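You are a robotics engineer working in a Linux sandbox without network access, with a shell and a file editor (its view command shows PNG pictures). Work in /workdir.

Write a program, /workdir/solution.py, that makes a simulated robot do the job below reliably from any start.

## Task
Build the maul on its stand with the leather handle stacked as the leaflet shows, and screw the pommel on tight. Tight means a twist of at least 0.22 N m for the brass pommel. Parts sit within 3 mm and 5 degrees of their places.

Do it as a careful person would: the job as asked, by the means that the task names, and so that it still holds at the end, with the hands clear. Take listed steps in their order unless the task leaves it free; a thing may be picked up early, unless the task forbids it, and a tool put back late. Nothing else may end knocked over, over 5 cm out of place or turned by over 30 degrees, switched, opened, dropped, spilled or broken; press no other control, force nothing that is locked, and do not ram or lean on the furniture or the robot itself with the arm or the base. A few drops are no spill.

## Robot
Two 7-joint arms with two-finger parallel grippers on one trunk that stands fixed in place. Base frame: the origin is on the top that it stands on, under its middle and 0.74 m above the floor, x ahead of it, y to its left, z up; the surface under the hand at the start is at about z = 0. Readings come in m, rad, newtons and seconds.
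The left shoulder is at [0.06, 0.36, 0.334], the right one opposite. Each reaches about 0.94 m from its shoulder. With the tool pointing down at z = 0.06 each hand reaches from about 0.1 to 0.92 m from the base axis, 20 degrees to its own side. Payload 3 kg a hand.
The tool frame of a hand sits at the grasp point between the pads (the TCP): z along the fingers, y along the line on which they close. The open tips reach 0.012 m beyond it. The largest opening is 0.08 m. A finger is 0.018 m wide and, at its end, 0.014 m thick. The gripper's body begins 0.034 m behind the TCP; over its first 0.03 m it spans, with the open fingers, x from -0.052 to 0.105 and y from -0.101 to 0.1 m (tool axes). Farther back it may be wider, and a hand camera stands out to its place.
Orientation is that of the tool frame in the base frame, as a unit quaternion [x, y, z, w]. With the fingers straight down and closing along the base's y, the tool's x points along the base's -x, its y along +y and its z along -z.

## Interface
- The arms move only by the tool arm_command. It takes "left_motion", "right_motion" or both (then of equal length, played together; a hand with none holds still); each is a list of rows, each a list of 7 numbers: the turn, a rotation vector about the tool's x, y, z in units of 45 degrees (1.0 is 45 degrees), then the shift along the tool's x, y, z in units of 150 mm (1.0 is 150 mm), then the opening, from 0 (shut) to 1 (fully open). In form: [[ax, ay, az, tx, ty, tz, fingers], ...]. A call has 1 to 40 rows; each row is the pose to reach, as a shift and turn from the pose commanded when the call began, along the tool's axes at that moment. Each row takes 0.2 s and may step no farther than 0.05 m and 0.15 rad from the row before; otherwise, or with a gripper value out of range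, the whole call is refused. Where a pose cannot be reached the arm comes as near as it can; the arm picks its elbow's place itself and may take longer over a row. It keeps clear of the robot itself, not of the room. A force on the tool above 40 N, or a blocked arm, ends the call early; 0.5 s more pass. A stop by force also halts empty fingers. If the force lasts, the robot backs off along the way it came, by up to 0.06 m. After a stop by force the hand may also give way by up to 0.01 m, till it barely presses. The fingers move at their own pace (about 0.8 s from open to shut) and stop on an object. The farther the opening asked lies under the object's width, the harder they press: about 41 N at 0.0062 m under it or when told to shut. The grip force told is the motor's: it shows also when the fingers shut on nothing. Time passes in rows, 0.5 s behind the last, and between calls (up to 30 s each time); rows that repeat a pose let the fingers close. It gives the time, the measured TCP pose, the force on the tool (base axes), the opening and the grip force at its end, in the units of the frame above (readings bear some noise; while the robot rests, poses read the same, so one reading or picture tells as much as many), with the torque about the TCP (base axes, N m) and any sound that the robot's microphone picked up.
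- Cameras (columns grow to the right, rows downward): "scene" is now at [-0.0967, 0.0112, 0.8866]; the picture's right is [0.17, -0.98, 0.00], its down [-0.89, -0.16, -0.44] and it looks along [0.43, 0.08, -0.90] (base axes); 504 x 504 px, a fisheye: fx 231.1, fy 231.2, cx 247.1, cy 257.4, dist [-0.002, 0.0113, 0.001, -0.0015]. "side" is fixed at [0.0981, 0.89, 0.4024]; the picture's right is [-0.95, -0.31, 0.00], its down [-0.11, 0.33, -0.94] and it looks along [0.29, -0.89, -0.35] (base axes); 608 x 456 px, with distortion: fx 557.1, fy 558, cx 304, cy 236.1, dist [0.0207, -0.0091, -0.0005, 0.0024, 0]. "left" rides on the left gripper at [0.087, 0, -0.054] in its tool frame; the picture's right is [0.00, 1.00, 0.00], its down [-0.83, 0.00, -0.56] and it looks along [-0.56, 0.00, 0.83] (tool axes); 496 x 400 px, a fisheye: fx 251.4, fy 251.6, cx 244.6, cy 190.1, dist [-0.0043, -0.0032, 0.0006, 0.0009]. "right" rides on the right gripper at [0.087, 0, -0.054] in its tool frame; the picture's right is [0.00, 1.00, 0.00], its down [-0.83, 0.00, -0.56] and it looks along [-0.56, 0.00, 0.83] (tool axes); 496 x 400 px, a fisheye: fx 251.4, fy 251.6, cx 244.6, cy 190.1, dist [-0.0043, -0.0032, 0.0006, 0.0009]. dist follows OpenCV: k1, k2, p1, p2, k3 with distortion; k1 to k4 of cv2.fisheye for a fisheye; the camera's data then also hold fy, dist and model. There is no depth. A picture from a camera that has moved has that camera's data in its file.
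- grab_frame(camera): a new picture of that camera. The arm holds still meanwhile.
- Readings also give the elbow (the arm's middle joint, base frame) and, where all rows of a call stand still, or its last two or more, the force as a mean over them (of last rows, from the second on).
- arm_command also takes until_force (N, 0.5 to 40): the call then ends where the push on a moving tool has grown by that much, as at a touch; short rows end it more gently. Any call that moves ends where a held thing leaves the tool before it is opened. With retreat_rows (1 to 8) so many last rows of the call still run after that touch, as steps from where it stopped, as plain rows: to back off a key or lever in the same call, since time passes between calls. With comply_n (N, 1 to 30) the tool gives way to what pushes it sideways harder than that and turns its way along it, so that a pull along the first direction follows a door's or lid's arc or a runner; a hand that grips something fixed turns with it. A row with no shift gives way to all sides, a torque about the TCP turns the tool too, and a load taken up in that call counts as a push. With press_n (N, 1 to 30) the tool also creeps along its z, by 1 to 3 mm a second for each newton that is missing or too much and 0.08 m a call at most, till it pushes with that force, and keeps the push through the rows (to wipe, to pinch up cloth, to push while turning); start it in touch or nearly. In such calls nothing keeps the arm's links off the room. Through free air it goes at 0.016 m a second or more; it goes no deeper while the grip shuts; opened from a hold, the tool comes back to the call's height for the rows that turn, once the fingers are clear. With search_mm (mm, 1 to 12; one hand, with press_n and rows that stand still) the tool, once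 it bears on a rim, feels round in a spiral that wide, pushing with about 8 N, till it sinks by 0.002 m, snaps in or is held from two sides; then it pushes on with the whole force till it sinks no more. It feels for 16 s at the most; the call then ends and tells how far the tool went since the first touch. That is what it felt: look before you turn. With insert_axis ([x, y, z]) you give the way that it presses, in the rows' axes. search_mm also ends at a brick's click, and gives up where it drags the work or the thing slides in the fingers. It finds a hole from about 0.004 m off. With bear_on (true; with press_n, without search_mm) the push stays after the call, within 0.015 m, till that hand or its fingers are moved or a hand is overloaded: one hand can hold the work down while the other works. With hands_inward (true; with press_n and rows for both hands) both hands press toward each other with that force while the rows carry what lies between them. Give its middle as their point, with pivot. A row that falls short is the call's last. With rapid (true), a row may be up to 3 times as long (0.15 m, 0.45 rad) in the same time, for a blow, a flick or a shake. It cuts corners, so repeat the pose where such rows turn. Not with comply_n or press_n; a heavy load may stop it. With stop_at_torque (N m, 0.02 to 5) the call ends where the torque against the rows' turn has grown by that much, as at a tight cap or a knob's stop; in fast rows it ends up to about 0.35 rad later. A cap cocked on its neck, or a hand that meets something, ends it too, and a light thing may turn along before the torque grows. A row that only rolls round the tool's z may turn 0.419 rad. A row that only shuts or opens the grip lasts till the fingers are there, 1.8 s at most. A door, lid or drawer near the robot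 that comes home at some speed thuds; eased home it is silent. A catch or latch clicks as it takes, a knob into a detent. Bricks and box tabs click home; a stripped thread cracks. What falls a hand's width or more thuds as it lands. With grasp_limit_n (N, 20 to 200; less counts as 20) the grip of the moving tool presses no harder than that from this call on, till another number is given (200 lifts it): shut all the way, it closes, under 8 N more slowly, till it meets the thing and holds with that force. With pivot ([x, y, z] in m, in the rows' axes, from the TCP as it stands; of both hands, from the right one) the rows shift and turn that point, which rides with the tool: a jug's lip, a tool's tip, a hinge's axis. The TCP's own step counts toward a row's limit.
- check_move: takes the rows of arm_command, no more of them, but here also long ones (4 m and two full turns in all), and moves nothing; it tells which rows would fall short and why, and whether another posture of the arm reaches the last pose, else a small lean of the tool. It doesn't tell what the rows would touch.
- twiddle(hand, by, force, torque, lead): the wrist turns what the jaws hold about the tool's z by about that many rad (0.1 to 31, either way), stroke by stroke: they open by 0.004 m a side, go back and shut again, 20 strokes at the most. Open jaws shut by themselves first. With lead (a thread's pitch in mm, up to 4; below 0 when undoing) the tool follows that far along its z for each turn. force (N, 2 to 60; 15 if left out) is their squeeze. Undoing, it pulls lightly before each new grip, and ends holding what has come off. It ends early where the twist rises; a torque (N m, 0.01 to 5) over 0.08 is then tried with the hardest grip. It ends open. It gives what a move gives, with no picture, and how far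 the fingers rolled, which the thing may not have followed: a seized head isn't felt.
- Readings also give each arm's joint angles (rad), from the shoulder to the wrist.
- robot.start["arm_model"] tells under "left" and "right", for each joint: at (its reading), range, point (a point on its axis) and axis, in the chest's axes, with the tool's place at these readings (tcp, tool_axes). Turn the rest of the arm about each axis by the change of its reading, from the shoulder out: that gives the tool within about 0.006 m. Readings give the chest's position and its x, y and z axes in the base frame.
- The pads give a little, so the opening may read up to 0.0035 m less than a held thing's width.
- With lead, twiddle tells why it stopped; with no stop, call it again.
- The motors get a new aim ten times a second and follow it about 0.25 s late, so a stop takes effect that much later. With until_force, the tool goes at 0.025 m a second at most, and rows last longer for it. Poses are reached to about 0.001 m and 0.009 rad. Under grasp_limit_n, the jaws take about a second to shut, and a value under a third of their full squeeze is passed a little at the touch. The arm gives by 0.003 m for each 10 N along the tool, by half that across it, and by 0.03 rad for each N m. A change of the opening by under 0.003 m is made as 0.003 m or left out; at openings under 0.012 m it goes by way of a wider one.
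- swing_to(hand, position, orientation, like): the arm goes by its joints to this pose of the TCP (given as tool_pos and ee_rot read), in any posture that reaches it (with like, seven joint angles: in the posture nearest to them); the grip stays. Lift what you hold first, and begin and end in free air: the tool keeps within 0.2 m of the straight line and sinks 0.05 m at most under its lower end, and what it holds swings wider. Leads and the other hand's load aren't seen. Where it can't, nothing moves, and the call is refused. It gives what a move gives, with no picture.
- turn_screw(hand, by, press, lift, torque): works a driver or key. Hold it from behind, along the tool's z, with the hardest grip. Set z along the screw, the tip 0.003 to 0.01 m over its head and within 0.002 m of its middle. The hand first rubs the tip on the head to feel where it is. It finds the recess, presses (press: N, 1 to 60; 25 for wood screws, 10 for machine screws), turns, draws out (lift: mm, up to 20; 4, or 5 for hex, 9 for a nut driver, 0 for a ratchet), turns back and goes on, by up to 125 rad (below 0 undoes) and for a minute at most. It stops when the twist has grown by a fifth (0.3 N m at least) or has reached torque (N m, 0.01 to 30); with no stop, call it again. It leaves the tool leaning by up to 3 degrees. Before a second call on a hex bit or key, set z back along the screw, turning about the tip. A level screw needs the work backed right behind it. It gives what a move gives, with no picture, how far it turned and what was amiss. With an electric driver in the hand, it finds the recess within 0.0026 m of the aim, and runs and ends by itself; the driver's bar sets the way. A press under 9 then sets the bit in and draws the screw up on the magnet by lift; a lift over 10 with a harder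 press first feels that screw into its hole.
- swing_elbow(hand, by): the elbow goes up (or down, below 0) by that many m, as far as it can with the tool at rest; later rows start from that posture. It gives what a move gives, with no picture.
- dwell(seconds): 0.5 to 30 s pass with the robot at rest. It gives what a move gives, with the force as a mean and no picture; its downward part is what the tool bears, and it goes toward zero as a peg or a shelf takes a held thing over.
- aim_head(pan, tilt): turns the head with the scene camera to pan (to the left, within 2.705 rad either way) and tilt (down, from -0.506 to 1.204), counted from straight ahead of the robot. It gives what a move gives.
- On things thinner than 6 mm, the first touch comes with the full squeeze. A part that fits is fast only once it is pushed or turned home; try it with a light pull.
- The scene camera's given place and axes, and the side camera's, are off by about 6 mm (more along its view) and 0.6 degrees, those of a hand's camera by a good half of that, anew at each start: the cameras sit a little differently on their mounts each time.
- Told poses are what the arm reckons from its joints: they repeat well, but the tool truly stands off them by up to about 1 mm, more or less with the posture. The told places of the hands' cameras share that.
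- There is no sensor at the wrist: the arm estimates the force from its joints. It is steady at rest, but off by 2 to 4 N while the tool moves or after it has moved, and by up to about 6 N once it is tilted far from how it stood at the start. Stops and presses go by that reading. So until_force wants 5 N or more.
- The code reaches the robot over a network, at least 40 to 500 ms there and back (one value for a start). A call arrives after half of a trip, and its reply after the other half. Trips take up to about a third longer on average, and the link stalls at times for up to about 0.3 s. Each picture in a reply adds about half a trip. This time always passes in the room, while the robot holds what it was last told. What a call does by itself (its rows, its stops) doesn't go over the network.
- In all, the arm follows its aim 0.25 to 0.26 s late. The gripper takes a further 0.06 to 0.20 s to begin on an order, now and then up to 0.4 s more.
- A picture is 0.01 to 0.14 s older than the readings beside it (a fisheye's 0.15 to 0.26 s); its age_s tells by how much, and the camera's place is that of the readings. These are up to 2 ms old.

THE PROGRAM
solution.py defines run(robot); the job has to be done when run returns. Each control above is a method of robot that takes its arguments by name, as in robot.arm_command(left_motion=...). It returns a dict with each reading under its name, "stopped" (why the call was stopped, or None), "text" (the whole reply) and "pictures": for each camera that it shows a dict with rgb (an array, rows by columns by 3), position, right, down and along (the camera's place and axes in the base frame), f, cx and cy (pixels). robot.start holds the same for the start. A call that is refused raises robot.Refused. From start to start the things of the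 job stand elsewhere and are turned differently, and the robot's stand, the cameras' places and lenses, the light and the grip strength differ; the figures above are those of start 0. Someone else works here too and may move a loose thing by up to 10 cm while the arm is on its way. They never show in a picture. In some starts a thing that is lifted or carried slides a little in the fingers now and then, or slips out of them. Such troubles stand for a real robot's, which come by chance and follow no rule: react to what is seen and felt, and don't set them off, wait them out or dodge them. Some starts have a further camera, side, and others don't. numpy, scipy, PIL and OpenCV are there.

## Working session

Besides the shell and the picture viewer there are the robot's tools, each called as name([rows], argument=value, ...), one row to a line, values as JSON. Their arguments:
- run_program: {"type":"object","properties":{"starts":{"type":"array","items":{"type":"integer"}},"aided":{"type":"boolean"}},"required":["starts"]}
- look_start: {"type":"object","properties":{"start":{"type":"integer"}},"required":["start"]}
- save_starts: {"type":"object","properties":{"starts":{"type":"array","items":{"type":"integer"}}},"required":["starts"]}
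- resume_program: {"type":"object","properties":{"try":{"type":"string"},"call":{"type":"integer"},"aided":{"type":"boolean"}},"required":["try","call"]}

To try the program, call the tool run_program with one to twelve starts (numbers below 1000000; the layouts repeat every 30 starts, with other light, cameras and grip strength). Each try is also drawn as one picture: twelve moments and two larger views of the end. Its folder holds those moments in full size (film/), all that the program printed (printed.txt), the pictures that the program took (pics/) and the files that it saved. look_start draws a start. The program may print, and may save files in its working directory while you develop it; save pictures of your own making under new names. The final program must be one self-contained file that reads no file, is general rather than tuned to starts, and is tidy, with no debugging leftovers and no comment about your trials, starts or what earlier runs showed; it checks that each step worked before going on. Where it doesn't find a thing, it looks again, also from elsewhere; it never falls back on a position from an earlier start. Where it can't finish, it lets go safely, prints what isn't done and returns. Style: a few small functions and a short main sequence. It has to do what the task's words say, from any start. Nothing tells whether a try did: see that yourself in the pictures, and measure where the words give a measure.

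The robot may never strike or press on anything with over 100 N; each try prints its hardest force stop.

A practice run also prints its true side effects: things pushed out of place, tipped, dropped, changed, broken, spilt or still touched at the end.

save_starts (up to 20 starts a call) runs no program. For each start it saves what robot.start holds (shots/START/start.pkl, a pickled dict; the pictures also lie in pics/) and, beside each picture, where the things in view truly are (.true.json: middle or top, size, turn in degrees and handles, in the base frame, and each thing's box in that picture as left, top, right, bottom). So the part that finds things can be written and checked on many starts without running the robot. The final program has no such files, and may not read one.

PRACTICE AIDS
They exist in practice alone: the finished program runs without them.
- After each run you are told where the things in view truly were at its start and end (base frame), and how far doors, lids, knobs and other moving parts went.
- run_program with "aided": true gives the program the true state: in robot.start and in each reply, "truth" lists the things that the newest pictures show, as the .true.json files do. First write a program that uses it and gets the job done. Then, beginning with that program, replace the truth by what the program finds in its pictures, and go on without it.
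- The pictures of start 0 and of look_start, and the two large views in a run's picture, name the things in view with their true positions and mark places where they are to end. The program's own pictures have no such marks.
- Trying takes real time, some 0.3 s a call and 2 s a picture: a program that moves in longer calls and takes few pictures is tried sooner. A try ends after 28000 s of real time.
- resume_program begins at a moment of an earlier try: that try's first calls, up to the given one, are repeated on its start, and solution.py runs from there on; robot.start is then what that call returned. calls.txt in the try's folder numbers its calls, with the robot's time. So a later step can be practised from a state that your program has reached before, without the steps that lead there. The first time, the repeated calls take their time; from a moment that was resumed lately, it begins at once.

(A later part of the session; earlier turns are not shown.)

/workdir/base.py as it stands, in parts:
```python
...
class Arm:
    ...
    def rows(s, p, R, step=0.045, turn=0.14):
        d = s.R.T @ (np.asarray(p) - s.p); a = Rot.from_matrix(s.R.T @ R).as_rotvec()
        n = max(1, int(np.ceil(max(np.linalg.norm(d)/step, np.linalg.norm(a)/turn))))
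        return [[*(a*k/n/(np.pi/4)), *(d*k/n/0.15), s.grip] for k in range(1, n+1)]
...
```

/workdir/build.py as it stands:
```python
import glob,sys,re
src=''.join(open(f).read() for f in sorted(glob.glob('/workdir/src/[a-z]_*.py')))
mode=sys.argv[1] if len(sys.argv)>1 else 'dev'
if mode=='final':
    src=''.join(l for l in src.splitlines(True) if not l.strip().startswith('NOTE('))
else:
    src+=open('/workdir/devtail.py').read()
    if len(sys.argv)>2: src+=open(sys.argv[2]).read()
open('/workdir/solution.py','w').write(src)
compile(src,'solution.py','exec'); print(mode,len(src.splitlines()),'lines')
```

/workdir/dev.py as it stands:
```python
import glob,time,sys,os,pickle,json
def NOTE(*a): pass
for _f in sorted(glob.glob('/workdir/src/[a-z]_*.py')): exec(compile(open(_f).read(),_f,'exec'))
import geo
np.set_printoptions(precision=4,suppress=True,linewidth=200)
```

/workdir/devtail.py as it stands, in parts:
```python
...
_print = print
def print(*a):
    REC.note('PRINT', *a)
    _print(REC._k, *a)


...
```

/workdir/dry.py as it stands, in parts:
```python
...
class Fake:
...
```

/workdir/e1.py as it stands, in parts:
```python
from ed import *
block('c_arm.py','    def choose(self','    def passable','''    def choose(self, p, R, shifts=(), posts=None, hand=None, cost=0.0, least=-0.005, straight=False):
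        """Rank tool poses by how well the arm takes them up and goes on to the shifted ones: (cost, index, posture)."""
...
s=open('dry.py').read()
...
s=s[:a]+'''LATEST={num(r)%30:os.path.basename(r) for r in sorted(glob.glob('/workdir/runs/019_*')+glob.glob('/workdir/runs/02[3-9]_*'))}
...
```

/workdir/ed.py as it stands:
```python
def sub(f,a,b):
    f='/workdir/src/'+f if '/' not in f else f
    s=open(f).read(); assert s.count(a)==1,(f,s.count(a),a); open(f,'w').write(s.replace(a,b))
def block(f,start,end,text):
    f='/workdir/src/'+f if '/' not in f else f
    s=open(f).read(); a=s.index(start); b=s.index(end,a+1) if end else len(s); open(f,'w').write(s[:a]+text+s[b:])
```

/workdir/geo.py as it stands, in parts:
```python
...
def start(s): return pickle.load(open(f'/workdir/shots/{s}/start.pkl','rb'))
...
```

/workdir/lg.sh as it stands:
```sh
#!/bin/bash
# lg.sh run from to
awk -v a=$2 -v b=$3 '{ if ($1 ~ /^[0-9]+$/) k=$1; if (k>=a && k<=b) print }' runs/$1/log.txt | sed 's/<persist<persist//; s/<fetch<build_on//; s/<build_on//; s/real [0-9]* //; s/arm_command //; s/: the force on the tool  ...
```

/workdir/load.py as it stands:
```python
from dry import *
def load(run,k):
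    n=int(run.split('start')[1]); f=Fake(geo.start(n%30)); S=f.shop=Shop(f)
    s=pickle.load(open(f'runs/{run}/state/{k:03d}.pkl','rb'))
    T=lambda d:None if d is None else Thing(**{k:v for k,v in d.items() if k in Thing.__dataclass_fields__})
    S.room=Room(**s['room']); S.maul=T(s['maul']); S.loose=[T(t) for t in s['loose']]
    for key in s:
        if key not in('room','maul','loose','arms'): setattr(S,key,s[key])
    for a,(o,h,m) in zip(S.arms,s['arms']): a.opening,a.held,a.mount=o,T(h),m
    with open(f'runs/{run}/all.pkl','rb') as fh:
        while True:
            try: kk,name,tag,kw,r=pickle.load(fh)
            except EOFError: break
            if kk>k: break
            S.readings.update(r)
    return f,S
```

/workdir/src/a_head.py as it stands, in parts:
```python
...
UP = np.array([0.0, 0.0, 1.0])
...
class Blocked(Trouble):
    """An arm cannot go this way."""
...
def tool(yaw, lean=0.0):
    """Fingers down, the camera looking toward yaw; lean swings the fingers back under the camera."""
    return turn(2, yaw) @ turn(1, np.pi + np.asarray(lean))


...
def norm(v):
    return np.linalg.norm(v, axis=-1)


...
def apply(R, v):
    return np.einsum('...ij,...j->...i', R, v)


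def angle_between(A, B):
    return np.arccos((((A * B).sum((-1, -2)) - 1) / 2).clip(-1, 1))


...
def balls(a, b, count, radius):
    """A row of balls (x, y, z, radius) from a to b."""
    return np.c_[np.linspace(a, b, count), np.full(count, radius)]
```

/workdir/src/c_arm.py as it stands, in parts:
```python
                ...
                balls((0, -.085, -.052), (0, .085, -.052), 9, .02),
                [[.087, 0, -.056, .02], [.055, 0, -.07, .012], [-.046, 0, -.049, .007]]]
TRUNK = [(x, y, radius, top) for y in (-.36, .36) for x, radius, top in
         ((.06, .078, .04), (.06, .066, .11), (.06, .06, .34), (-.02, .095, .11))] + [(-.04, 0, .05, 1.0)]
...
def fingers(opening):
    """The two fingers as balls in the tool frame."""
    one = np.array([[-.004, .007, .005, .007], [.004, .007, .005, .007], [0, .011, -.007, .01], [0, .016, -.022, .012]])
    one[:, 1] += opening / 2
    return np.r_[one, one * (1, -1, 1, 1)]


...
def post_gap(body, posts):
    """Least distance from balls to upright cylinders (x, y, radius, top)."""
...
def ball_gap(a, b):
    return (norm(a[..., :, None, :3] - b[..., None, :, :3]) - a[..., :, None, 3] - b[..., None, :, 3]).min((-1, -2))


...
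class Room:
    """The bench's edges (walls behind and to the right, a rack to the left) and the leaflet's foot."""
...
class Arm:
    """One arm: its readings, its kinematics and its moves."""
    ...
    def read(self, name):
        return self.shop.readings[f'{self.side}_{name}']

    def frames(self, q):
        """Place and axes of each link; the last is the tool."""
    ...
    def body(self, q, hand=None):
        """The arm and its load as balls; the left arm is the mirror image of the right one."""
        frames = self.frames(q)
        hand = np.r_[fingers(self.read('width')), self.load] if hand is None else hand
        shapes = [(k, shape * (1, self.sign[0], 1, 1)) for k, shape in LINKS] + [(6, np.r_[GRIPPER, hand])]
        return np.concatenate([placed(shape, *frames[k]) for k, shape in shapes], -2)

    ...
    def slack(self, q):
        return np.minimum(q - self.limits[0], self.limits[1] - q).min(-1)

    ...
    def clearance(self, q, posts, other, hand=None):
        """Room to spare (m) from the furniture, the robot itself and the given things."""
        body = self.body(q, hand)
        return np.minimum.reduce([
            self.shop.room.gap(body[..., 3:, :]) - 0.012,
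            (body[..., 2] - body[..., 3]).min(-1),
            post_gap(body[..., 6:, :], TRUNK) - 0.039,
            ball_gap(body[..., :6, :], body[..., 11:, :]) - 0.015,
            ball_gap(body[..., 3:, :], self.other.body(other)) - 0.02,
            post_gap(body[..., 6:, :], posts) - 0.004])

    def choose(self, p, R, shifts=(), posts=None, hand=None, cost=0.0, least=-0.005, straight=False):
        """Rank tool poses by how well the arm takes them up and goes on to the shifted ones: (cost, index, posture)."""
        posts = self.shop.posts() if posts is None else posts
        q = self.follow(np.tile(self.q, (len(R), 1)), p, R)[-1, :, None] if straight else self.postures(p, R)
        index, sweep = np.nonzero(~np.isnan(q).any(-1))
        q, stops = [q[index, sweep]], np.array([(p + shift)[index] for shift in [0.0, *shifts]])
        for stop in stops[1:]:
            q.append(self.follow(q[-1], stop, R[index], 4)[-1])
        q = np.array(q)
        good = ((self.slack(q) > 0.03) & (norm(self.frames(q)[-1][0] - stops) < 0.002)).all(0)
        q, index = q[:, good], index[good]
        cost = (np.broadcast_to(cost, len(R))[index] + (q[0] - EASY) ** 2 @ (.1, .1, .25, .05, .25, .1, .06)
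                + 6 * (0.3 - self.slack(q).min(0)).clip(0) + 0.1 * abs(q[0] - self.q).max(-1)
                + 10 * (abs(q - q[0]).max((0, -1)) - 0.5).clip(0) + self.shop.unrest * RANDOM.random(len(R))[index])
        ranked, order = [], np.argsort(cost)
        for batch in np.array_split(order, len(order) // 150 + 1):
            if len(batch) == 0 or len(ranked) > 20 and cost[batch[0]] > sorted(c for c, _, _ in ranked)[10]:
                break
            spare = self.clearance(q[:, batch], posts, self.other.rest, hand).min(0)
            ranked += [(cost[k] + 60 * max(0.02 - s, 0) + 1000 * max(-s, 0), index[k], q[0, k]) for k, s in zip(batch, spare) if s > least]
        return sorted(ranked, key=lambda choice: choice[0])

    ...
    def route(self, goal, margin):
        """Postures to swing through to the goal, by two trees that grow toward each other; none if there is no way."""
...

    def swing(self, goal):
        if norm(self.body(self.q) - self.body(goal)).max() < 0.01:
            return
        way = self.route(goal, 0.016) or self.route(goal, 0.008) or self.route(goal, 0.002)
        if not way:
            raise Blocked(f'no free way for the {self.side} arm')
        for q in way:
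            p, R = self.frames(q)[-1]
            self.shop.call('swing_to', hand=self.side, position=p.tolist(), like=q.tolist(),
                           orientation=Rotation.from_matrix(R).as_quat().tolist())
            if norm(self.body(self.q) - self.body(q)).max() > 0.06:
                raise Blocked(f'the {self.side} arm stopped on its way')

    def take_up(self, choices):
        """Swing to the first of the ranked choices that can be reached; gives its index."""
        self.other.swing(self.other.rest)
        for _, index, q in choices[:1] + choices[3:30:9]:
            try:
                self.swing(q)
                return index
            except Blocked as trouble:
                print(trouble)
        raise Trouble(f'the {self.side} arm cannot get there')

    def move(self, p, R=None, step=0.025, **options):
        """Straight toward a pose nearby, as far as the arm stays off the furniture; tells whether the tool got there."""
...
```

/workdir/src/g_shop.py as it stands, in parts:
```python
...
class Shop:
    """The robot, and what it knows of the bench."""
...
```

```bash
cd /workdir && cat > refus.py <<'E'
from dry import *
import re
st=geo.start(0); S=Shop(Fake(st)); rows=[]
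for run in sorted(glob.glob('runs/02[5-9]_*')+glob.glob('runs/03*')):
    if '028' in run or not os.path.exists(run+'/all.pkl'): continue
    ref={}
    for l in open(run+'/log.txt'):
        m=re.match(r'(\d+) swing_to .*REFUSED.*moved (\[.*?\]) (\[.*\])',l)
        if m: ref.setdefault(int(m[1]),[]).append((eval(m[2]),eval(m[3])))
    fn='/tmp/refused_%s.pkl'%os.path.basename(run)
    if os.path.exists(fn):
        for k,kw,q in pickle.load(open(fn,'rb')): ref.setdefault(k,[]).append((kw['like'],kw['position']))
    last=None
    with open(run+'/all.pkl','rb') as fh:
        while True:
            try: k,name,tag,kw,r=pickle.load(fh)
            except EOFError: break
            if last:
                for like,pos in ref.get(k,[]):
                    side=min(('left','right'),key=lambda s:norm(getattr(S,s).frames(np.array(like))[-1][0]-pos))
                    rows.append((run[5:],k,side,np.array(last[side+'_joint angles']),np.array(like),last[side+'_grasp_force']>5,last[side+'_width'],False,None,None))
                if name=='swing_to':
                    side=kw['hand']; rows.append((run[5:],k,side,np.array(last[side+'_joint angles']),np.array(kw['like']),last[side+'_grasp_force']>5,last[side+'_width'],True,np.array(r[side+'_joint angles']),r['time']-last['time']))
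            if 'left_joint angles' in r: last=r
def feats(side,a,b):
    arm=getattr(S,side); path=np.linspace(a,b,41); p,R=arm.frames(path)[-1]
    from scipy.spatial.transform import Slerp
    sl=Slerp([0,1],Rotation.from_matrix(R[[0,-1]]))(np.linspace(0,1,41)).as_matrix()
    up=R[:,2,:]; tilt=np.degrees(np.arccos((up@up[0]).clip(-1,1))); tilt2=np.degrees(np.arccos((up@up[-1]).clip(-1,1)))
    zt=np.degrees(np.arccos(-R[:,2,2].clip(-1,1)))
    return dict(line=norm(p-np.linspace(p[0],p[-1],41)).max(),sink=min(p[0,2],p[-1,2])-p[:,2].min(),slerp=np.degrees(angle_between(R,sl).max()),rot=np.degrees(angle_between(R[0],R[-1])),tmax=tilt.max(),tend=tilt[-1],det=(tilt+tilt2-tilt[-1]).max(),z0=zt[0],z1=zt[-1],zmax=zt.max(),zmin=zt.min(),dq=abs(a-b).max())
if __name__=='__main__':
    F=[feats(r[2],r[3],r[4]) for r in rows]
    for r,f in zip(rows,F):
        if not r[7]: print(r[0][:13],r[1],r[2][0],'held' if r[5] else 'free',' '.join('%s %.2f'%kv if kv[0] in('line','sink','dq') else '%s %.0f'%kv for kv in f.items()))
    for held in (True,False):
        ok=[f for r,f in zip(rows,F) if r[7] and r[5]==held]
        print('ok held' if held else 'ok free',len(ok),{k:np.percentile([f[k] for f in ok],[50,99,100]).round(2).tolist() for k in ok[0]})
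E
python refus.py
```

```text
025_start59 77 l held line 0.05 sink 0.00 slerp 7 rot 77 tmax 27 tend 27 det 0 z0 12 z1 38 zmax 38 zmin 12 dq 1.06
026_start46 35 l free line 0.03 sink 0.01 slerp 1 rot 53 tmax 8 tend 8 det 0 z0 44 z1 45 zmax 46 zmin 44 dq 0.75
026_start46 35 l free line 0.05 sink 0.00 slerp 3 rot 53 tmax 8 tend 8 det 3 z0 44 z1 45 zmax 48 zmin 44 dq 1.22
026_start46 48 l held line 0.12 sink 0.00 slerp 32 rot 92 tmax 56 tend 45 det 40 z0 32 z1 13 zmax 38 zmin 13 dq 2.24
026_start46 48 l held line 0.07 sink 0.00 slerp 15 rot 83 tmax 61 tend 61 det 12 z0 32 z1 36 zmax 40 zmin 32 dq 2.05
026_start46 49 l held line 0.02 sink 0.00 slerp 5 rot 38 tmax 36 tend 36 det 2 z0 36 z1 25 zmax 36 zmin 25 dq 0.84
026_start46 49 l held line 0.06 sink 0.00 slerp 16 rot 53 tmax 50 tend 50 det 10 z0 36 z1 22 zmax 36 zmin 22 dq 1.28
026_start47 33 l free line 0.01 sink 0.00 slerp 2 rot 39 tmax 23 tend 23 det 1 z0 53 z1 49 zmax 54 zmin 49 dq 0.60
026_start47 33 l free line 0.03 sink 0.00 slerp 7 rot 39 tmax 23 tend 23 det 3 z0 53 z1 49 zmax 55 zmin 49 dq 0.85
026_start47 49 l free line 0.14 sink 0.00 slerp 33 rot 93 tmax 50 tend 33 det 35 z0 17 z1 50 zmax 67 zmin 17 dq 1.81
026_start54 59 r held line 0.05 sink 0.02 slerp 179 rot 108 tmax 94 tend 94 det 45 z0 14 z1 80 zmax 80 zmin 14 dq 3.86
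029_start106 151 l held line 0.11 sink 0.00 slerp 16 rot 127 tmax 33 tend 29 det 28 z0 15 z1 24 zmax 38 zmin 15 dq 1.54
029_start106 151 l held line 0.08 sink 0.00 slerp 8 rot 94 tmax 54 tend 54 det 10 z0 15 z1 58 zmax 58 zmin 15 dq 0.91
029_start106 151 l held line 0.03 sink 0.00 slerp 2 rot 51 tmax 37 tend 37 det 1 z0 15 z1 49 zmax 49 zmin 15 dq 0.46
029_start106 152 l held line 0.03 sink 0.00 slerp 4 rot 64 tmax 24 tend 24 det 4 z0 36 z1 57 zmax 57 zmin 36 dq 0.70
029_start106 153 l held line 0.10 sink 0.00 slerp 15 rot 112 tmax 21 tend 21 det 19 z0 36 z1 15 zmax 41 zmin 15 dq 1.82
029_start106 153 l held line 0.11 sink 0.00 slerp 15 rot 112 tmax 21 tend 21 det 20 z0 36 z1 15 zmax 41 zmin 15 dq 2.17
029_start106 153 l held line 0.13 sink 0.00 slerp 178 rot 160 tmax 38 tend 21 det 50 z0 36 z1 15 zmax 43 zmin 8 dq 2.27
029_start106 153 l held line 0.07 sink 0.00 slerp 1 rot 107 tmax 39 tend 39 det 5 z0 36 z1 60 zmax 60 zmin 36 dq 0.93
029_start106 154 l held line 0.10 sink 0.00 slerp 7 rot 124 tmax 31 tend 31 det 10 z0 36 z1 51 zmax 57 zmin 36 dq 1.28
029_start107 45 l held line 0.08 sink 0.00 slerp 9 rot 47 tmax 41 tend 41 det 5 z0 19 z1 48 zmax 48 zmin 19 dq 1.19
029_start77 45 l held line 0.08 sink 0.00 slerp 179 rot 131 tmax 63 tend 51 det 49 z0 41 z1 17 zmax 41 zmin 17 dq 2.97
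029_start84 60 r held line 0.02 sink 0.00 slerp 24 rot 123 tmax 95 tend 95 det 24 z0 20 z1 75 zmax 75 zmin 20 dq 2.39
029_start84 60 r held line 0.02 sink 0.00 slerp 24 rot 123 tmax 95 tend 95 det 23 z0 20 z1 75 zmax 75 zmin 20 dq 2.39
ok held 609 {'line': [0.02, 0.1, 0.14], 'sink': [0.0, 0.01, 0.02], 'slerp': [1.35, 15.69, 179.04], 'rot': [26.45, 124.96, 171.92], 'tmax': [9.97, 66.28, 94.25], 'tend': [9.97, 66.28, 94.25], 'det': [0.4, 15.25, 43.39], 'z0': [30.04, 55.14, 112.58], 'z1': [30.03, 79.66, 112.7], 'zmax': [31.31, 80.32, 115.14], 'zmin': [27.18, 50.71, 92.76], 'dq': [0.57, 1.82, 3.74]}
ok free 1281 {'line': [0.03, 0.1, 0.13], 'sink': [0.0, 0.01, 0.03], 'slerp': [1.66, 16.26, 179.65], 'rot': [32.74, 141.58, 179.82], 'tmax': [14.57, 51.6, 98.77], 'tend': [14.52, 51.6, 92.7], 'det': [0.39, 17.71, 38.45], 'z0': [17.35, 68.15, 87.11], 'z1': [17.19, 54.92, 72.26], 'zmax': [29.96, 69.48, 87.11], 'zmin': [15.01, 47.85, 67.95], 'dq': [0.65, 1.98, 3.29]}
```

```bash
cd /workdir && cat > refus2.py <<'E'
from refus import *
def J(arm,q):
    places, axes = (np.stack(part, q.ndim - 1) for part in zip(*arm.frames(q)))
    spin = apply(axes, np.eye(3)[2 - np.arange(7) % 2]) * arm.sign[:, None]
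    return np.concatenate([np.cross(spin, places[..., -1:, :] - places), spin], -1)
out=[]
for r in rows:
    arm=getattr(S,r[2]); path=np.linspace(r[3],r[4],41); s=np.linalg.svd(J(arm,path),compute_uv=False)
    b=arm.body(path,fingers(r[6])); out.append((s[:,-1].min(),s[0,-1],s[-1,-1],s.prod(-1).min(),ball_gap(b[:,:6],b[:,11:]).min(),post_gap(b[:,6:],TRUNK).min(),arm.slack(path).min(),r[3][5],r[4][5]))
out=np.array(out); ok=np.array([r[7] for r in rows]); held=np.array([r[5] for r in rows])
for r,o in zip(rows,out):
    if not r[7]: print(r[0][:13],r[1],r[5],o.round(3))
for h in (0,1):
    print(np.percentile(out[ok&(held==h)],[0,0.5,1,5,50],axis=0).round(3))
print('accepted, held, crossing q6=0')
for r,o in zip(rows,out):
    if r[7] and r[5] and min(r[3][5],r[4][5])<0.05: print(r[0][:13],r[1],r[3].round(2),r[4].round(2),o[:1].round(3),'%.1f'%r[9])
E
python refus2.py
```

```text
025_start59 77 True [ 0.024  0.102  0.142  0.006  0.215  0.22   0.12  -0.456  0.504]
026_start46 35 False [ 0.088  0.149  0.088  0.014  0.007  0.056  0.042  0.684 -0.035]
026_start46 35 False [ 0.013  0.149  0.031  0.003 -0.001  0.066  0.147  0.684  0.905]
026_start46 48 True [ 0.033  0.033  0.209  0.009  0.228  0.156  0.511 -0.065  1.459]
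026_start46 48 True [ 0.033  0.033  0.191  0.009  0.232  0.229  0.511 -0.065  0.86 ]
026_start46 49 True [ 0.024  0.024  0.179  0.007  0.232  0.239  0.497 -0.079  0.542]
026_start46 49 True [ 0.024  0.024  0.194  0.007  0.236  0.239  0.497 -0.079  1.205]
026_start47 33 False [ 0.023  0.093  0.023  0.004 -0.026  0.043  0.066  1.056  0.821]
026_start47 33 False [ 0.035  0.093  0.041  0.008 -0.028  0.042  0.066  1.056  1.162]
026_start47 49 False [ 0.067  0.209  0.068  0.015 -0.025  0.042  0.066  1.639  1.391]
026_start54 59 True [0.131 0.131 0.181 0.049 0.159 0.049 0.405 0.942 1.587]
029_start106 151 True [ 0.014  0.065  0.224  0.003  0.194  0.184  0.196 -0.38   0.894]
029_start106 151 True [ 0.013  0.065  0.155  0.003  0.194  0.191  0.196 -0.38   0.416]
029_start106 151 True [ 0.014  0.065  0.067  0.003  0.194  0.224  0.196 -0.38   0.083]
029_start106 152 True [ 0.008  0.059  0.106  0.002  0.211  0.131  0.108 -0.468  0.236]
029_start106 153 True [ 0.003  0.069  0.204  0.001  0.216  0.219  0.075 -0.501  0.512]
029_start106 153 True [ 0.003  0.069  0.153  0.001  0.197  0.219  0.075 -0.501  0.453]
029_start106 153 True [ 0.002  0.069  0.206  0.001  0.207  0.219  0.075 -0.501  0.709]
029_start106 153 True [ 0.006  0.069  0.08   0.001  0.226  0.172  0.075 -0.501  0.114]
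029_start106 154 True [ 0.014  0.088  0.136  0.004  0.238  0.176  0.011 -0.565  0.355]
029_start107 45 True [0.056 0.116 0.15  0.024 0.224 0.219 0.662 1.194 1.555]
029_start77 45 True [0.101 0.196 0.102 0.031 0.131 0.044 0.366 1.644 0.641]
029_start84 60 True [0.077 0.077 0.18  0.024 0.131 0.042 0.402 0.799 1.518]
029_start84 60 True [0.077 0.077 0.185 0.024 0.131 0.042 0.402 0.799 1.389]
[[ 0.004  0.011  0.008  0.001  0.025  0.018  0.054 -0.084 -0.356]
 [ 0.014  0.029  0.026  0.004  0.049  0.052  0.142  0.276 -0.049]
 [ 0.025  0.062  0.053  0.006  0.074  0.062  0.172  0.309  0.271]
 [ 0.087  0.124  0.109  0.017  0.127  0.093  0.27   0.443  0.438]
 [ 0.197  0.207  0.208  0.056  0.182  0.168  0.505  1.4    1.234]]
[[ 0.003  0.006  0.005  0.001  0.027  0.032  0.004 -0.572 -0.466]
 [ 0.015  0.04   0.036  0.003  0.041  0.044  0.047 -0.453 -0.21 ]
 [ 0.026  0.063  0.06   0.008  0.076  0.047  0.079 -0.218  0.029]
 [ 0.096  0.111  0.134  0.022  0.113  0.067  0.175  0.623  0.802]
 [ 0.185  0.2    0.19   0.047  0.171  0.157  0.416  1.087  1.365]]
accepted, held, crossing q6=0
025_start59 77 [-0.28  0.31  0.44  2.37  2.45 -0.46  0.95] [-0.4   0.05  0.37  2.28  1.84 -0.22  0.77] [0.005] 2.7
025_start59 78 [-0.33  0.05  0.29  2.26  1.92 -0.22  0.69] [-0.27 -0.11  0.37  2.25  1.63  0.1   0.59] [0.003] 1.3
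026_start46 46 [ 0.9   0.5  -0.44  2.68  2.23 -0.57 -3.34] [ 0.79  0.6  -0.6   2.43  1.91 -0.45 -3.06] [0.08] 4.4
026_start46 47 [ 0.77  0.6  -0.58  2.42  1.91 -0.46 -3.05] [ 0.65  0.37 -0.65  2.34  1.46 -0.05 -2.58] [0.005] 1.5
026_start46 48 [ 0.61  0.36 -0.61  2.35  1.41 -0.06 -2.54] [ 0.34  0.12 -0.35  2.44  1.21 -0.07 -2.13] [0.025] 4.9
026_start89 135 [-0.29  0.25 -0.14  2.5  -2.19 -0.38 -1.55] [-0.34  0.01  0.35  2.7  -2.13  0.02 -1.43] [0.015] 2.4
026_start89 136 [-0.15  0.01  0.17  2.7  -2.11  0.02 -1.45] [ 0.71 -0.37  0.26  2.6  -1.14  0.82 -0.99] [0.046] 2.6
029_start106 151 [-0.7   0.38  0.92  2.45  2.06 -0.38  1.15] [-0.61  0.03  0.77  2.43  2.   -0.47  1.48] [0.056] 4.9
029_start106 154 [-0.62 -0.1   0.66  2.21  2.57 -0.56  0.81] [-0.44 -0.14  0.57  2.21  2.07 -0.22  0.73] [0.018] 2.8
029_start106 155 [-0.44 -0.14  0.57  2.21  2.05 -0.21  0.75] [-0.13 -0.1   0.63  2.31  1.75  0.18  0.49] [0.015] 1.5
```

```bash
cd /workdir && grep -n STEP runs/029_start49/log.txt | head -3; cat > /tmp/probe_tail.py <<'E'


def run(robot):
    import pickle
    class S:
        def call(s, name, **k):
            r = getattr(robot, name)(**k); s.readings.update(r); return r
    s = S(); s.readings = dict(robot.start); s.room = Room(2, -2, 2, np.array([3., 0, 0]), 0.0)
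    s.readings['arm_model'] = pickle.load(open('/workdir/shots/19/start.pkl', 'rb'))['arm_model']
    arm = Arm(s, 'left'); arm.opening = 0.08
    tip = np.array([0.358, -0.196, 0.225])
    R = tool(-1.0)
    arm.move(np.r_[arm.p[:2], 0.29]); arm.move(arm.p, R)
    for x, y in [(-0.03, 0), (-0.04, 0), (-0.048, 0), (-0.054, 0), (-0.06, 0), (-0.048, .012), (-0.048, .02), (-0.048, .028), (-0.048, .036), (-0.048, .046), (-0.048, -.02), (-0.048, -.028),
                 (-0.04, .02), (-0.04, .03), (-0.04, .04), (-0.04, .055), (-0.03, .04), (-0.03, .06), (-0.03, .08)]:
        p = tip - R @ (x, y, 0)
        arm.move(p - 0.02 * UP, R)
        arm.move(p - 0.085 * UP, R, step=0.002, until_force=5)
        _print(x, y, (R.T @ (tip - arm.p)).round(4), arm.read('contact_force'))
        arm.move(p - 0.02 * UP, R)
E
python build.py dev /tmp/probe_tail.py; python - <<'E'
from load import *
f,S=load('029_start77',225); print([(t.kind,t.p.round(3)) for t in S.loose])
E
./lg.sh 029_start77 248 258 200
```

```text
1:STEP 0 prepare
38:STEP 34 build_on rod
62:STEP 52 build_on head
dev 1370 lines
[('washer', array([ 0.207, -0.2  ,  0.016])), ('red spacer', array([ 0.277, -0.342,  0.016])), ('tan disc', array([ 0.203, -0.313,  0.008])), ('tan disc', array([ 0.386, -0.313,  0.008])), ('black disc', array([ 0.098, -0.134,  0.001])), ('turquoise spacer', array([ 0.277, -0.271,  0.016])), ('pommel', array([ 0.348, -0.212,  0.009])), ('natural disc', array([0.208, 0.284, 0.009]))]
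248 t=406.9 swing_to right swing<take_up<approach<pick [0.4233, -0.3661, 0.1035] w 0.0472 F [0.6, 0.3, -1.3] q [0.086, 0.058, -0.117, 2.67, 0.11, 0.672, 0.131]   
249 PIC right look<approach<pick
250 t=408.4 right move<reach<approach<pick [0.3982, -0.3162, 0.073] w 0.0732 F [-0.5, 0.1, 0.5] q    
251 PIC right look<approach<pick
   NOTE 251 seen tan disc [tan disc p[ 0.3887 -0.3114  0.0082] tilt0.1 sc0.54 err[-0.7  0.4  0.9]] [tan disc p[ 0.3856 -0.3135  0.0103] tilt0.1 sc0.84 err[ 2.4  2.5 -1.2]] 0.484
252 t=410.0 right move<reach<pick [0.3963, -0.314, 0.0543] w 0.0472 F [0.6, 0.3, -1.7] q    
253 t=412.2 right move<reach<pick [0.3891, -0.3111, 0.0242] w 0.0472 F [-2.6, 2.1, -1.6] q   {'until_force': 8} 
254 t=413.6 right grip<pick [0.3891, -0.3111, 0.0242] w 0.0318 F [-2.6, 2.1, -1.5] q    
255 t=415.0 right move<pick [0.396, -0.3132, 0.0541] w 0.0318 F [0.1, 1.9, -1.9] q    
256 t=416.6 right move<pick [0.3962, -0.3133, 0.1139] w 0.0318 F [-1.1, 2.0, -1.3] q    
257 t=418.4 swing_to right swing<take_up<present<put_on [0.3205, 0.0166, 0.256] w 0.0318 F [-0.4, 0.9, -1.5] q [0.628, -0.099, 0.258, 2.372, 0.297, 1.021, 0.864]   
258 PIC right look<measure<put_on
   NOTE 258 measure right [tan disc p[0.3205 0.0166 0.2398] tilt1.5 sc0.58 err[-2.6  0.4  1.3]] [stand p[0.2775 0.0231 0.    ] tilt0.0 sc0.59 err[-0.5  0.9  0.5]]
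   NOTE 258 prior [tan disc p[0.3202 0.0167 0.24  ] tilt0.1 sc0.84 err[-2.2  0.3  1.1]]
```

resume_program(try="029_start49", call=52, aided=true)

```text
start 49: the program ran to its end; ended at 309 s after 59 calls; force stops 0; side effects: none; picture: runs/030_start49/film.png
truly, at the start (base frame, m): maul stand middle [0.358, -0.196, 0.013], turned 153.0 degrees; maul rod middle [0.364, 0.333, 0.113], turned 89.0 degrees; maul head middle [0.358, 0.159, 0.044], turned -90.0 degrees; brass bolster middle [0.444, 0.211, 0.011], turned 106.0 degrees; black leather disc middle [0.235, -0.461, 0.015], turned -180.0 degrees; turquoise leather spacer middle [0.252, 0.224, 0.02], turned -90.0 degrees; tan leather disc middle [0.4, -0.538, 0.015], turned 58.0 degrees; natural leather disc middle [0.207, 0.322, 0.013], turned 125.0 degrees; red leather spacer middle [0.26, -0.33, 0.02], turned -90.0 degrees; tan leather disc middle [0.365, 0.06, 0.015], turned -119.0 degrees; red leather spacer middle [0.33, -0.54, 0.02], turned -90.0 degrees; natural leather disc middle [0.402, -0.339, 0.015], turned -92.0 degrees; tan leather disc middle [0.235, -0.555, 0.015], turned -40.0 degrees; turquoise leather spacer middle [0.33, -0.47, 0.02], turned -90.0 degrees; black leather disc middle [0.422, 0.274, 0.015], turned -86.0 degrees; steel washer middle [0.26, -0.4, 0.019], turned -90.0 degrees
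truly, at the end (base frame, m): maul stand middle [0.358, -0.196, 0.013], turned 153.0 degrees; maul rod middle [0.359, -0.197, 0.122], turned 153.0 degrees; maul head middle [0.358, 0.159, 0.044], turned -90.0 degrees; brass bolster middle [0.444, 0.211, 0.011], turned 106.0 degrees; black leather disc middle [0.235, -0.461, 0.015], turned -180.0 degrees; turquoise leather spacer middle [0.252, 0.224, 0.02], turned -90.0 degrees; tan leather disc middle [0.4, -0.538, 0.015], turned 58.0 degrees; natural leather disc middle [0.207, 0.322, 0.013], turned 125.0 degrees; red leather spacer middle [0.26, -0.33, 0.02], turned -90.0 degrees; tan leather disc middle [0.365, 0.06, 0.015], turned -119.0 degrees; red leather spacer middle [0.33, -0.54, 0.02], turned -90.0 degrees; natural leather disc middle [0.402, -0.339, 0.015], turned -92.0 degrees; tan leather disc middle [0.235, -0.555, 0.015], turned -40.0 degrees; turquoise leather spacer middle [0.33, -0.47, 0.02], turned -90.0 degrees; black leather disc middle [0.422, 0.274, 0.015], turned -86.0 degrees; steel washer middle [0.26, -0.4, 0.019], turned -90.0 degrees
-0.03 0 [-0.03    0.     -0.0446] [1.3, 0.6, 1.1]
-0.04 0 [-0.0391 -0.0002 -0.0443] [0.6, 0.8, -0.2]
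-0.048 0 [-0.0474 -0.0001 -0.0446] [0.5, 1.0, 0.1]
-0.054 0 [-0.0541  0.0001 -0.045 ] [-0.4, 0.8, 0.2]
-0.06 0 [-0.0604 -0.0004 -0.0848] [0.8, 0.4, -0.7]
-0.048 0.012 [-0.0476  0.0118 -0.0447] [0.2, -0.4, 0.9]
-0.048 0.02 [-0.0482  0.0204 -0.0849] [-0.4, 0.5, 0.1]
-0.048 0.028 [-0.0481  0.0281 -0.0848] [0.3, 0.7, -1.5]
-0.048 0.036 [-0.0479  0.0361 -0.0843] [0.2, 1.6, -0.8]
-0.048 0.046 [-0.0483  0.0456 -0.0846] [-0.4, 0.4, 0.5]
-0.048 -0.02 [-0.048  -0.0198 -0.0848] [-0.2, 0.0, -0.3]
-0.048 -0.028 [-0.0473 -0.0288 -0.085 ] [0.3, 0.1, 0.4]
-0.04 0.02 [-0.0397  0.0203 -0.0846] [0.6, -1.0, -0.1]
-0.04 0.03 [-0.0393  0.0304 -0.0853] [0.2, 2.0, -1.2]
-0.04 0.04 [-0.0401  0.0399 -0.0854] [0.4, -0.1, 1.3]
-0.04 0.055 [-0.0397  0.0551 -0.0847] [-1.3, 0.4, -0.9]
-0.03 0.04 [-0.0296  0.04   -0.0847] [1.4, 0.9, 0.0]
-0.03 0.06 [-0.0299  0.0596 -0.085 ] [-0.6, 0.1, -0.7]
-0.03 0.08 [-0.0292  0.0794 -0.0847] [-0.5, -0.1, -0.5]
```

```bash
cd /workdir
python - <<'E'
from ed import *
sub('c_arm.py',"                [[.087, 0, -.056, .02], [.055, 0, -.07, .012], [-.046, 0, -.049, .007]]]",
"                balls((-.046, -.007, -.05), (-.046, .007, -.05), 2, .008),\n                [[.087, 0, -.056, .02], [.055, 0, -.07, .012], [-.032, 0, -.056, .013]]]")
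sub('c_arm.py',"ball_gap(body[..., :6, :], body[..., 11:, :]) - 0.015,","ball_gap(body[..., :6, :], body[..., 11:, :]) - 0.025,")
sub('c_arm.py',"+ 6 * (0.3 - self.slack(q).min(0)).clip(0) + 0.1 * abs(q[0] - self.q).max(-1)","+ 6 * (0.3 - np.minimum(self.slack(q), q[..., 5]).min(0)).clip(0) + 0.1 * abs(q[0] - self.q).max(-1)")
block('c_arm.py',"    def swing(self, goal):","    def take_up(",'''    def swing_straight(self, q):
        """One swing to a posture, or two shorter ones if that is refused."""
        p, R = self.frames(q)[-1]
        try:
            self.shop.call('swing_to', hand=self.side, position=p.tolist(), like=q.tolist(),
                           orientation=Rotation.from_matrix(R).as_quat().tolist())
        except Blocked:
            if abs(q - self.q).max() < 0.35:
                raise
            self.swing_straight((self.q + q) / 2)
            self.swing_straight(q)
        if norm(self.body(self.q) - self.body(q)).max() > 0.06:
            raise Blocked(f'the {self.side} arm stopped on its way')

    def swing(self, goal):
        if norm(self.body(self.q) - self.body(goal)).max() < 0.01:
            return
        way = self.route(goal, 0.016) or self.route(goal, 0.008) or self.route(goal, 0.002)
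        if not way:
            raise Blocked(f'no free way for the {self.side} arm')
        for q in way:
            self.swing_straight(q)

''')
E
sed -n '/^def set_down/,/^def fetch/p' src/h_hold.py
```

```text
def set_down(shop, arm):
    """Leave what a hand holds on the mat: lying if it is held by the foot, else upright."""
    held = arm.held
    p, R, cost = resting_places(shop, arm, np.radians(95) * (held.taken_by != 'shaft'))
    p[:, 2] += (0.002 - finger_ends(held.width, p, R)[..., 2].min(-1)).clip(0)
    away = 0.03 * UP - 0.05 * R[..., 2]
    k = arm.take_up(arm.choose(p + 0.06 * UP, R, [-0.06 * UP, away - 0.06 * UP], hand=fingers(held.width + PLAY), cost=cost))
    arm.reach(p[k] + 0.02 * UP, R[k])
    arm.move(p[k] - 0.008 * UP, step=0.002, until_force=6)
    shop.loose.append(held.out_of(p[k], R[k]))
    arm.grip(min(held.width + 0.03, 0.08))
    arm.move(arm.p + away[k], step=0.015)


def fetch(shop, kind):
```

```bash
cd /workdir && wc -l src/*.py && ls
```

```text
   65 src/a_head.py
   56 src/b_view.py
  306 src/c_arm.py
   53 src/d_room.py
  104 src/e_fit.py
  166 src/f_find.py
  132 src/g_shop.py
  196 src/h_hold.py
  153 src/i_build.py
   46 src/z_main.py
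 1277 total
__pycache__
aid.py
base.py
build.py
cal.py
cm.py
ctx.sh
d17.py
data.py
dev.py
devtail.py
dry.py
dry2.py
e1.py
ed.py
geo.py
hm.py
kin.py
lg.sh
load.py
mc.py
mont.py
mounts.pkl
pics
probe.py
probe2.py
q1.py
q2.py
q3.py
q4.py
q5.py
q6.py
rb.py
rb2.py
rec.py
refus.py
refus2.py
replay.py
rodfam.py
rodwhy.py
runs
seen.py
shots
solution.py
src
st.py
st2.py
start0
t.py
t2.py
t3.py
t4.py
t5.py
tq.py
v
```

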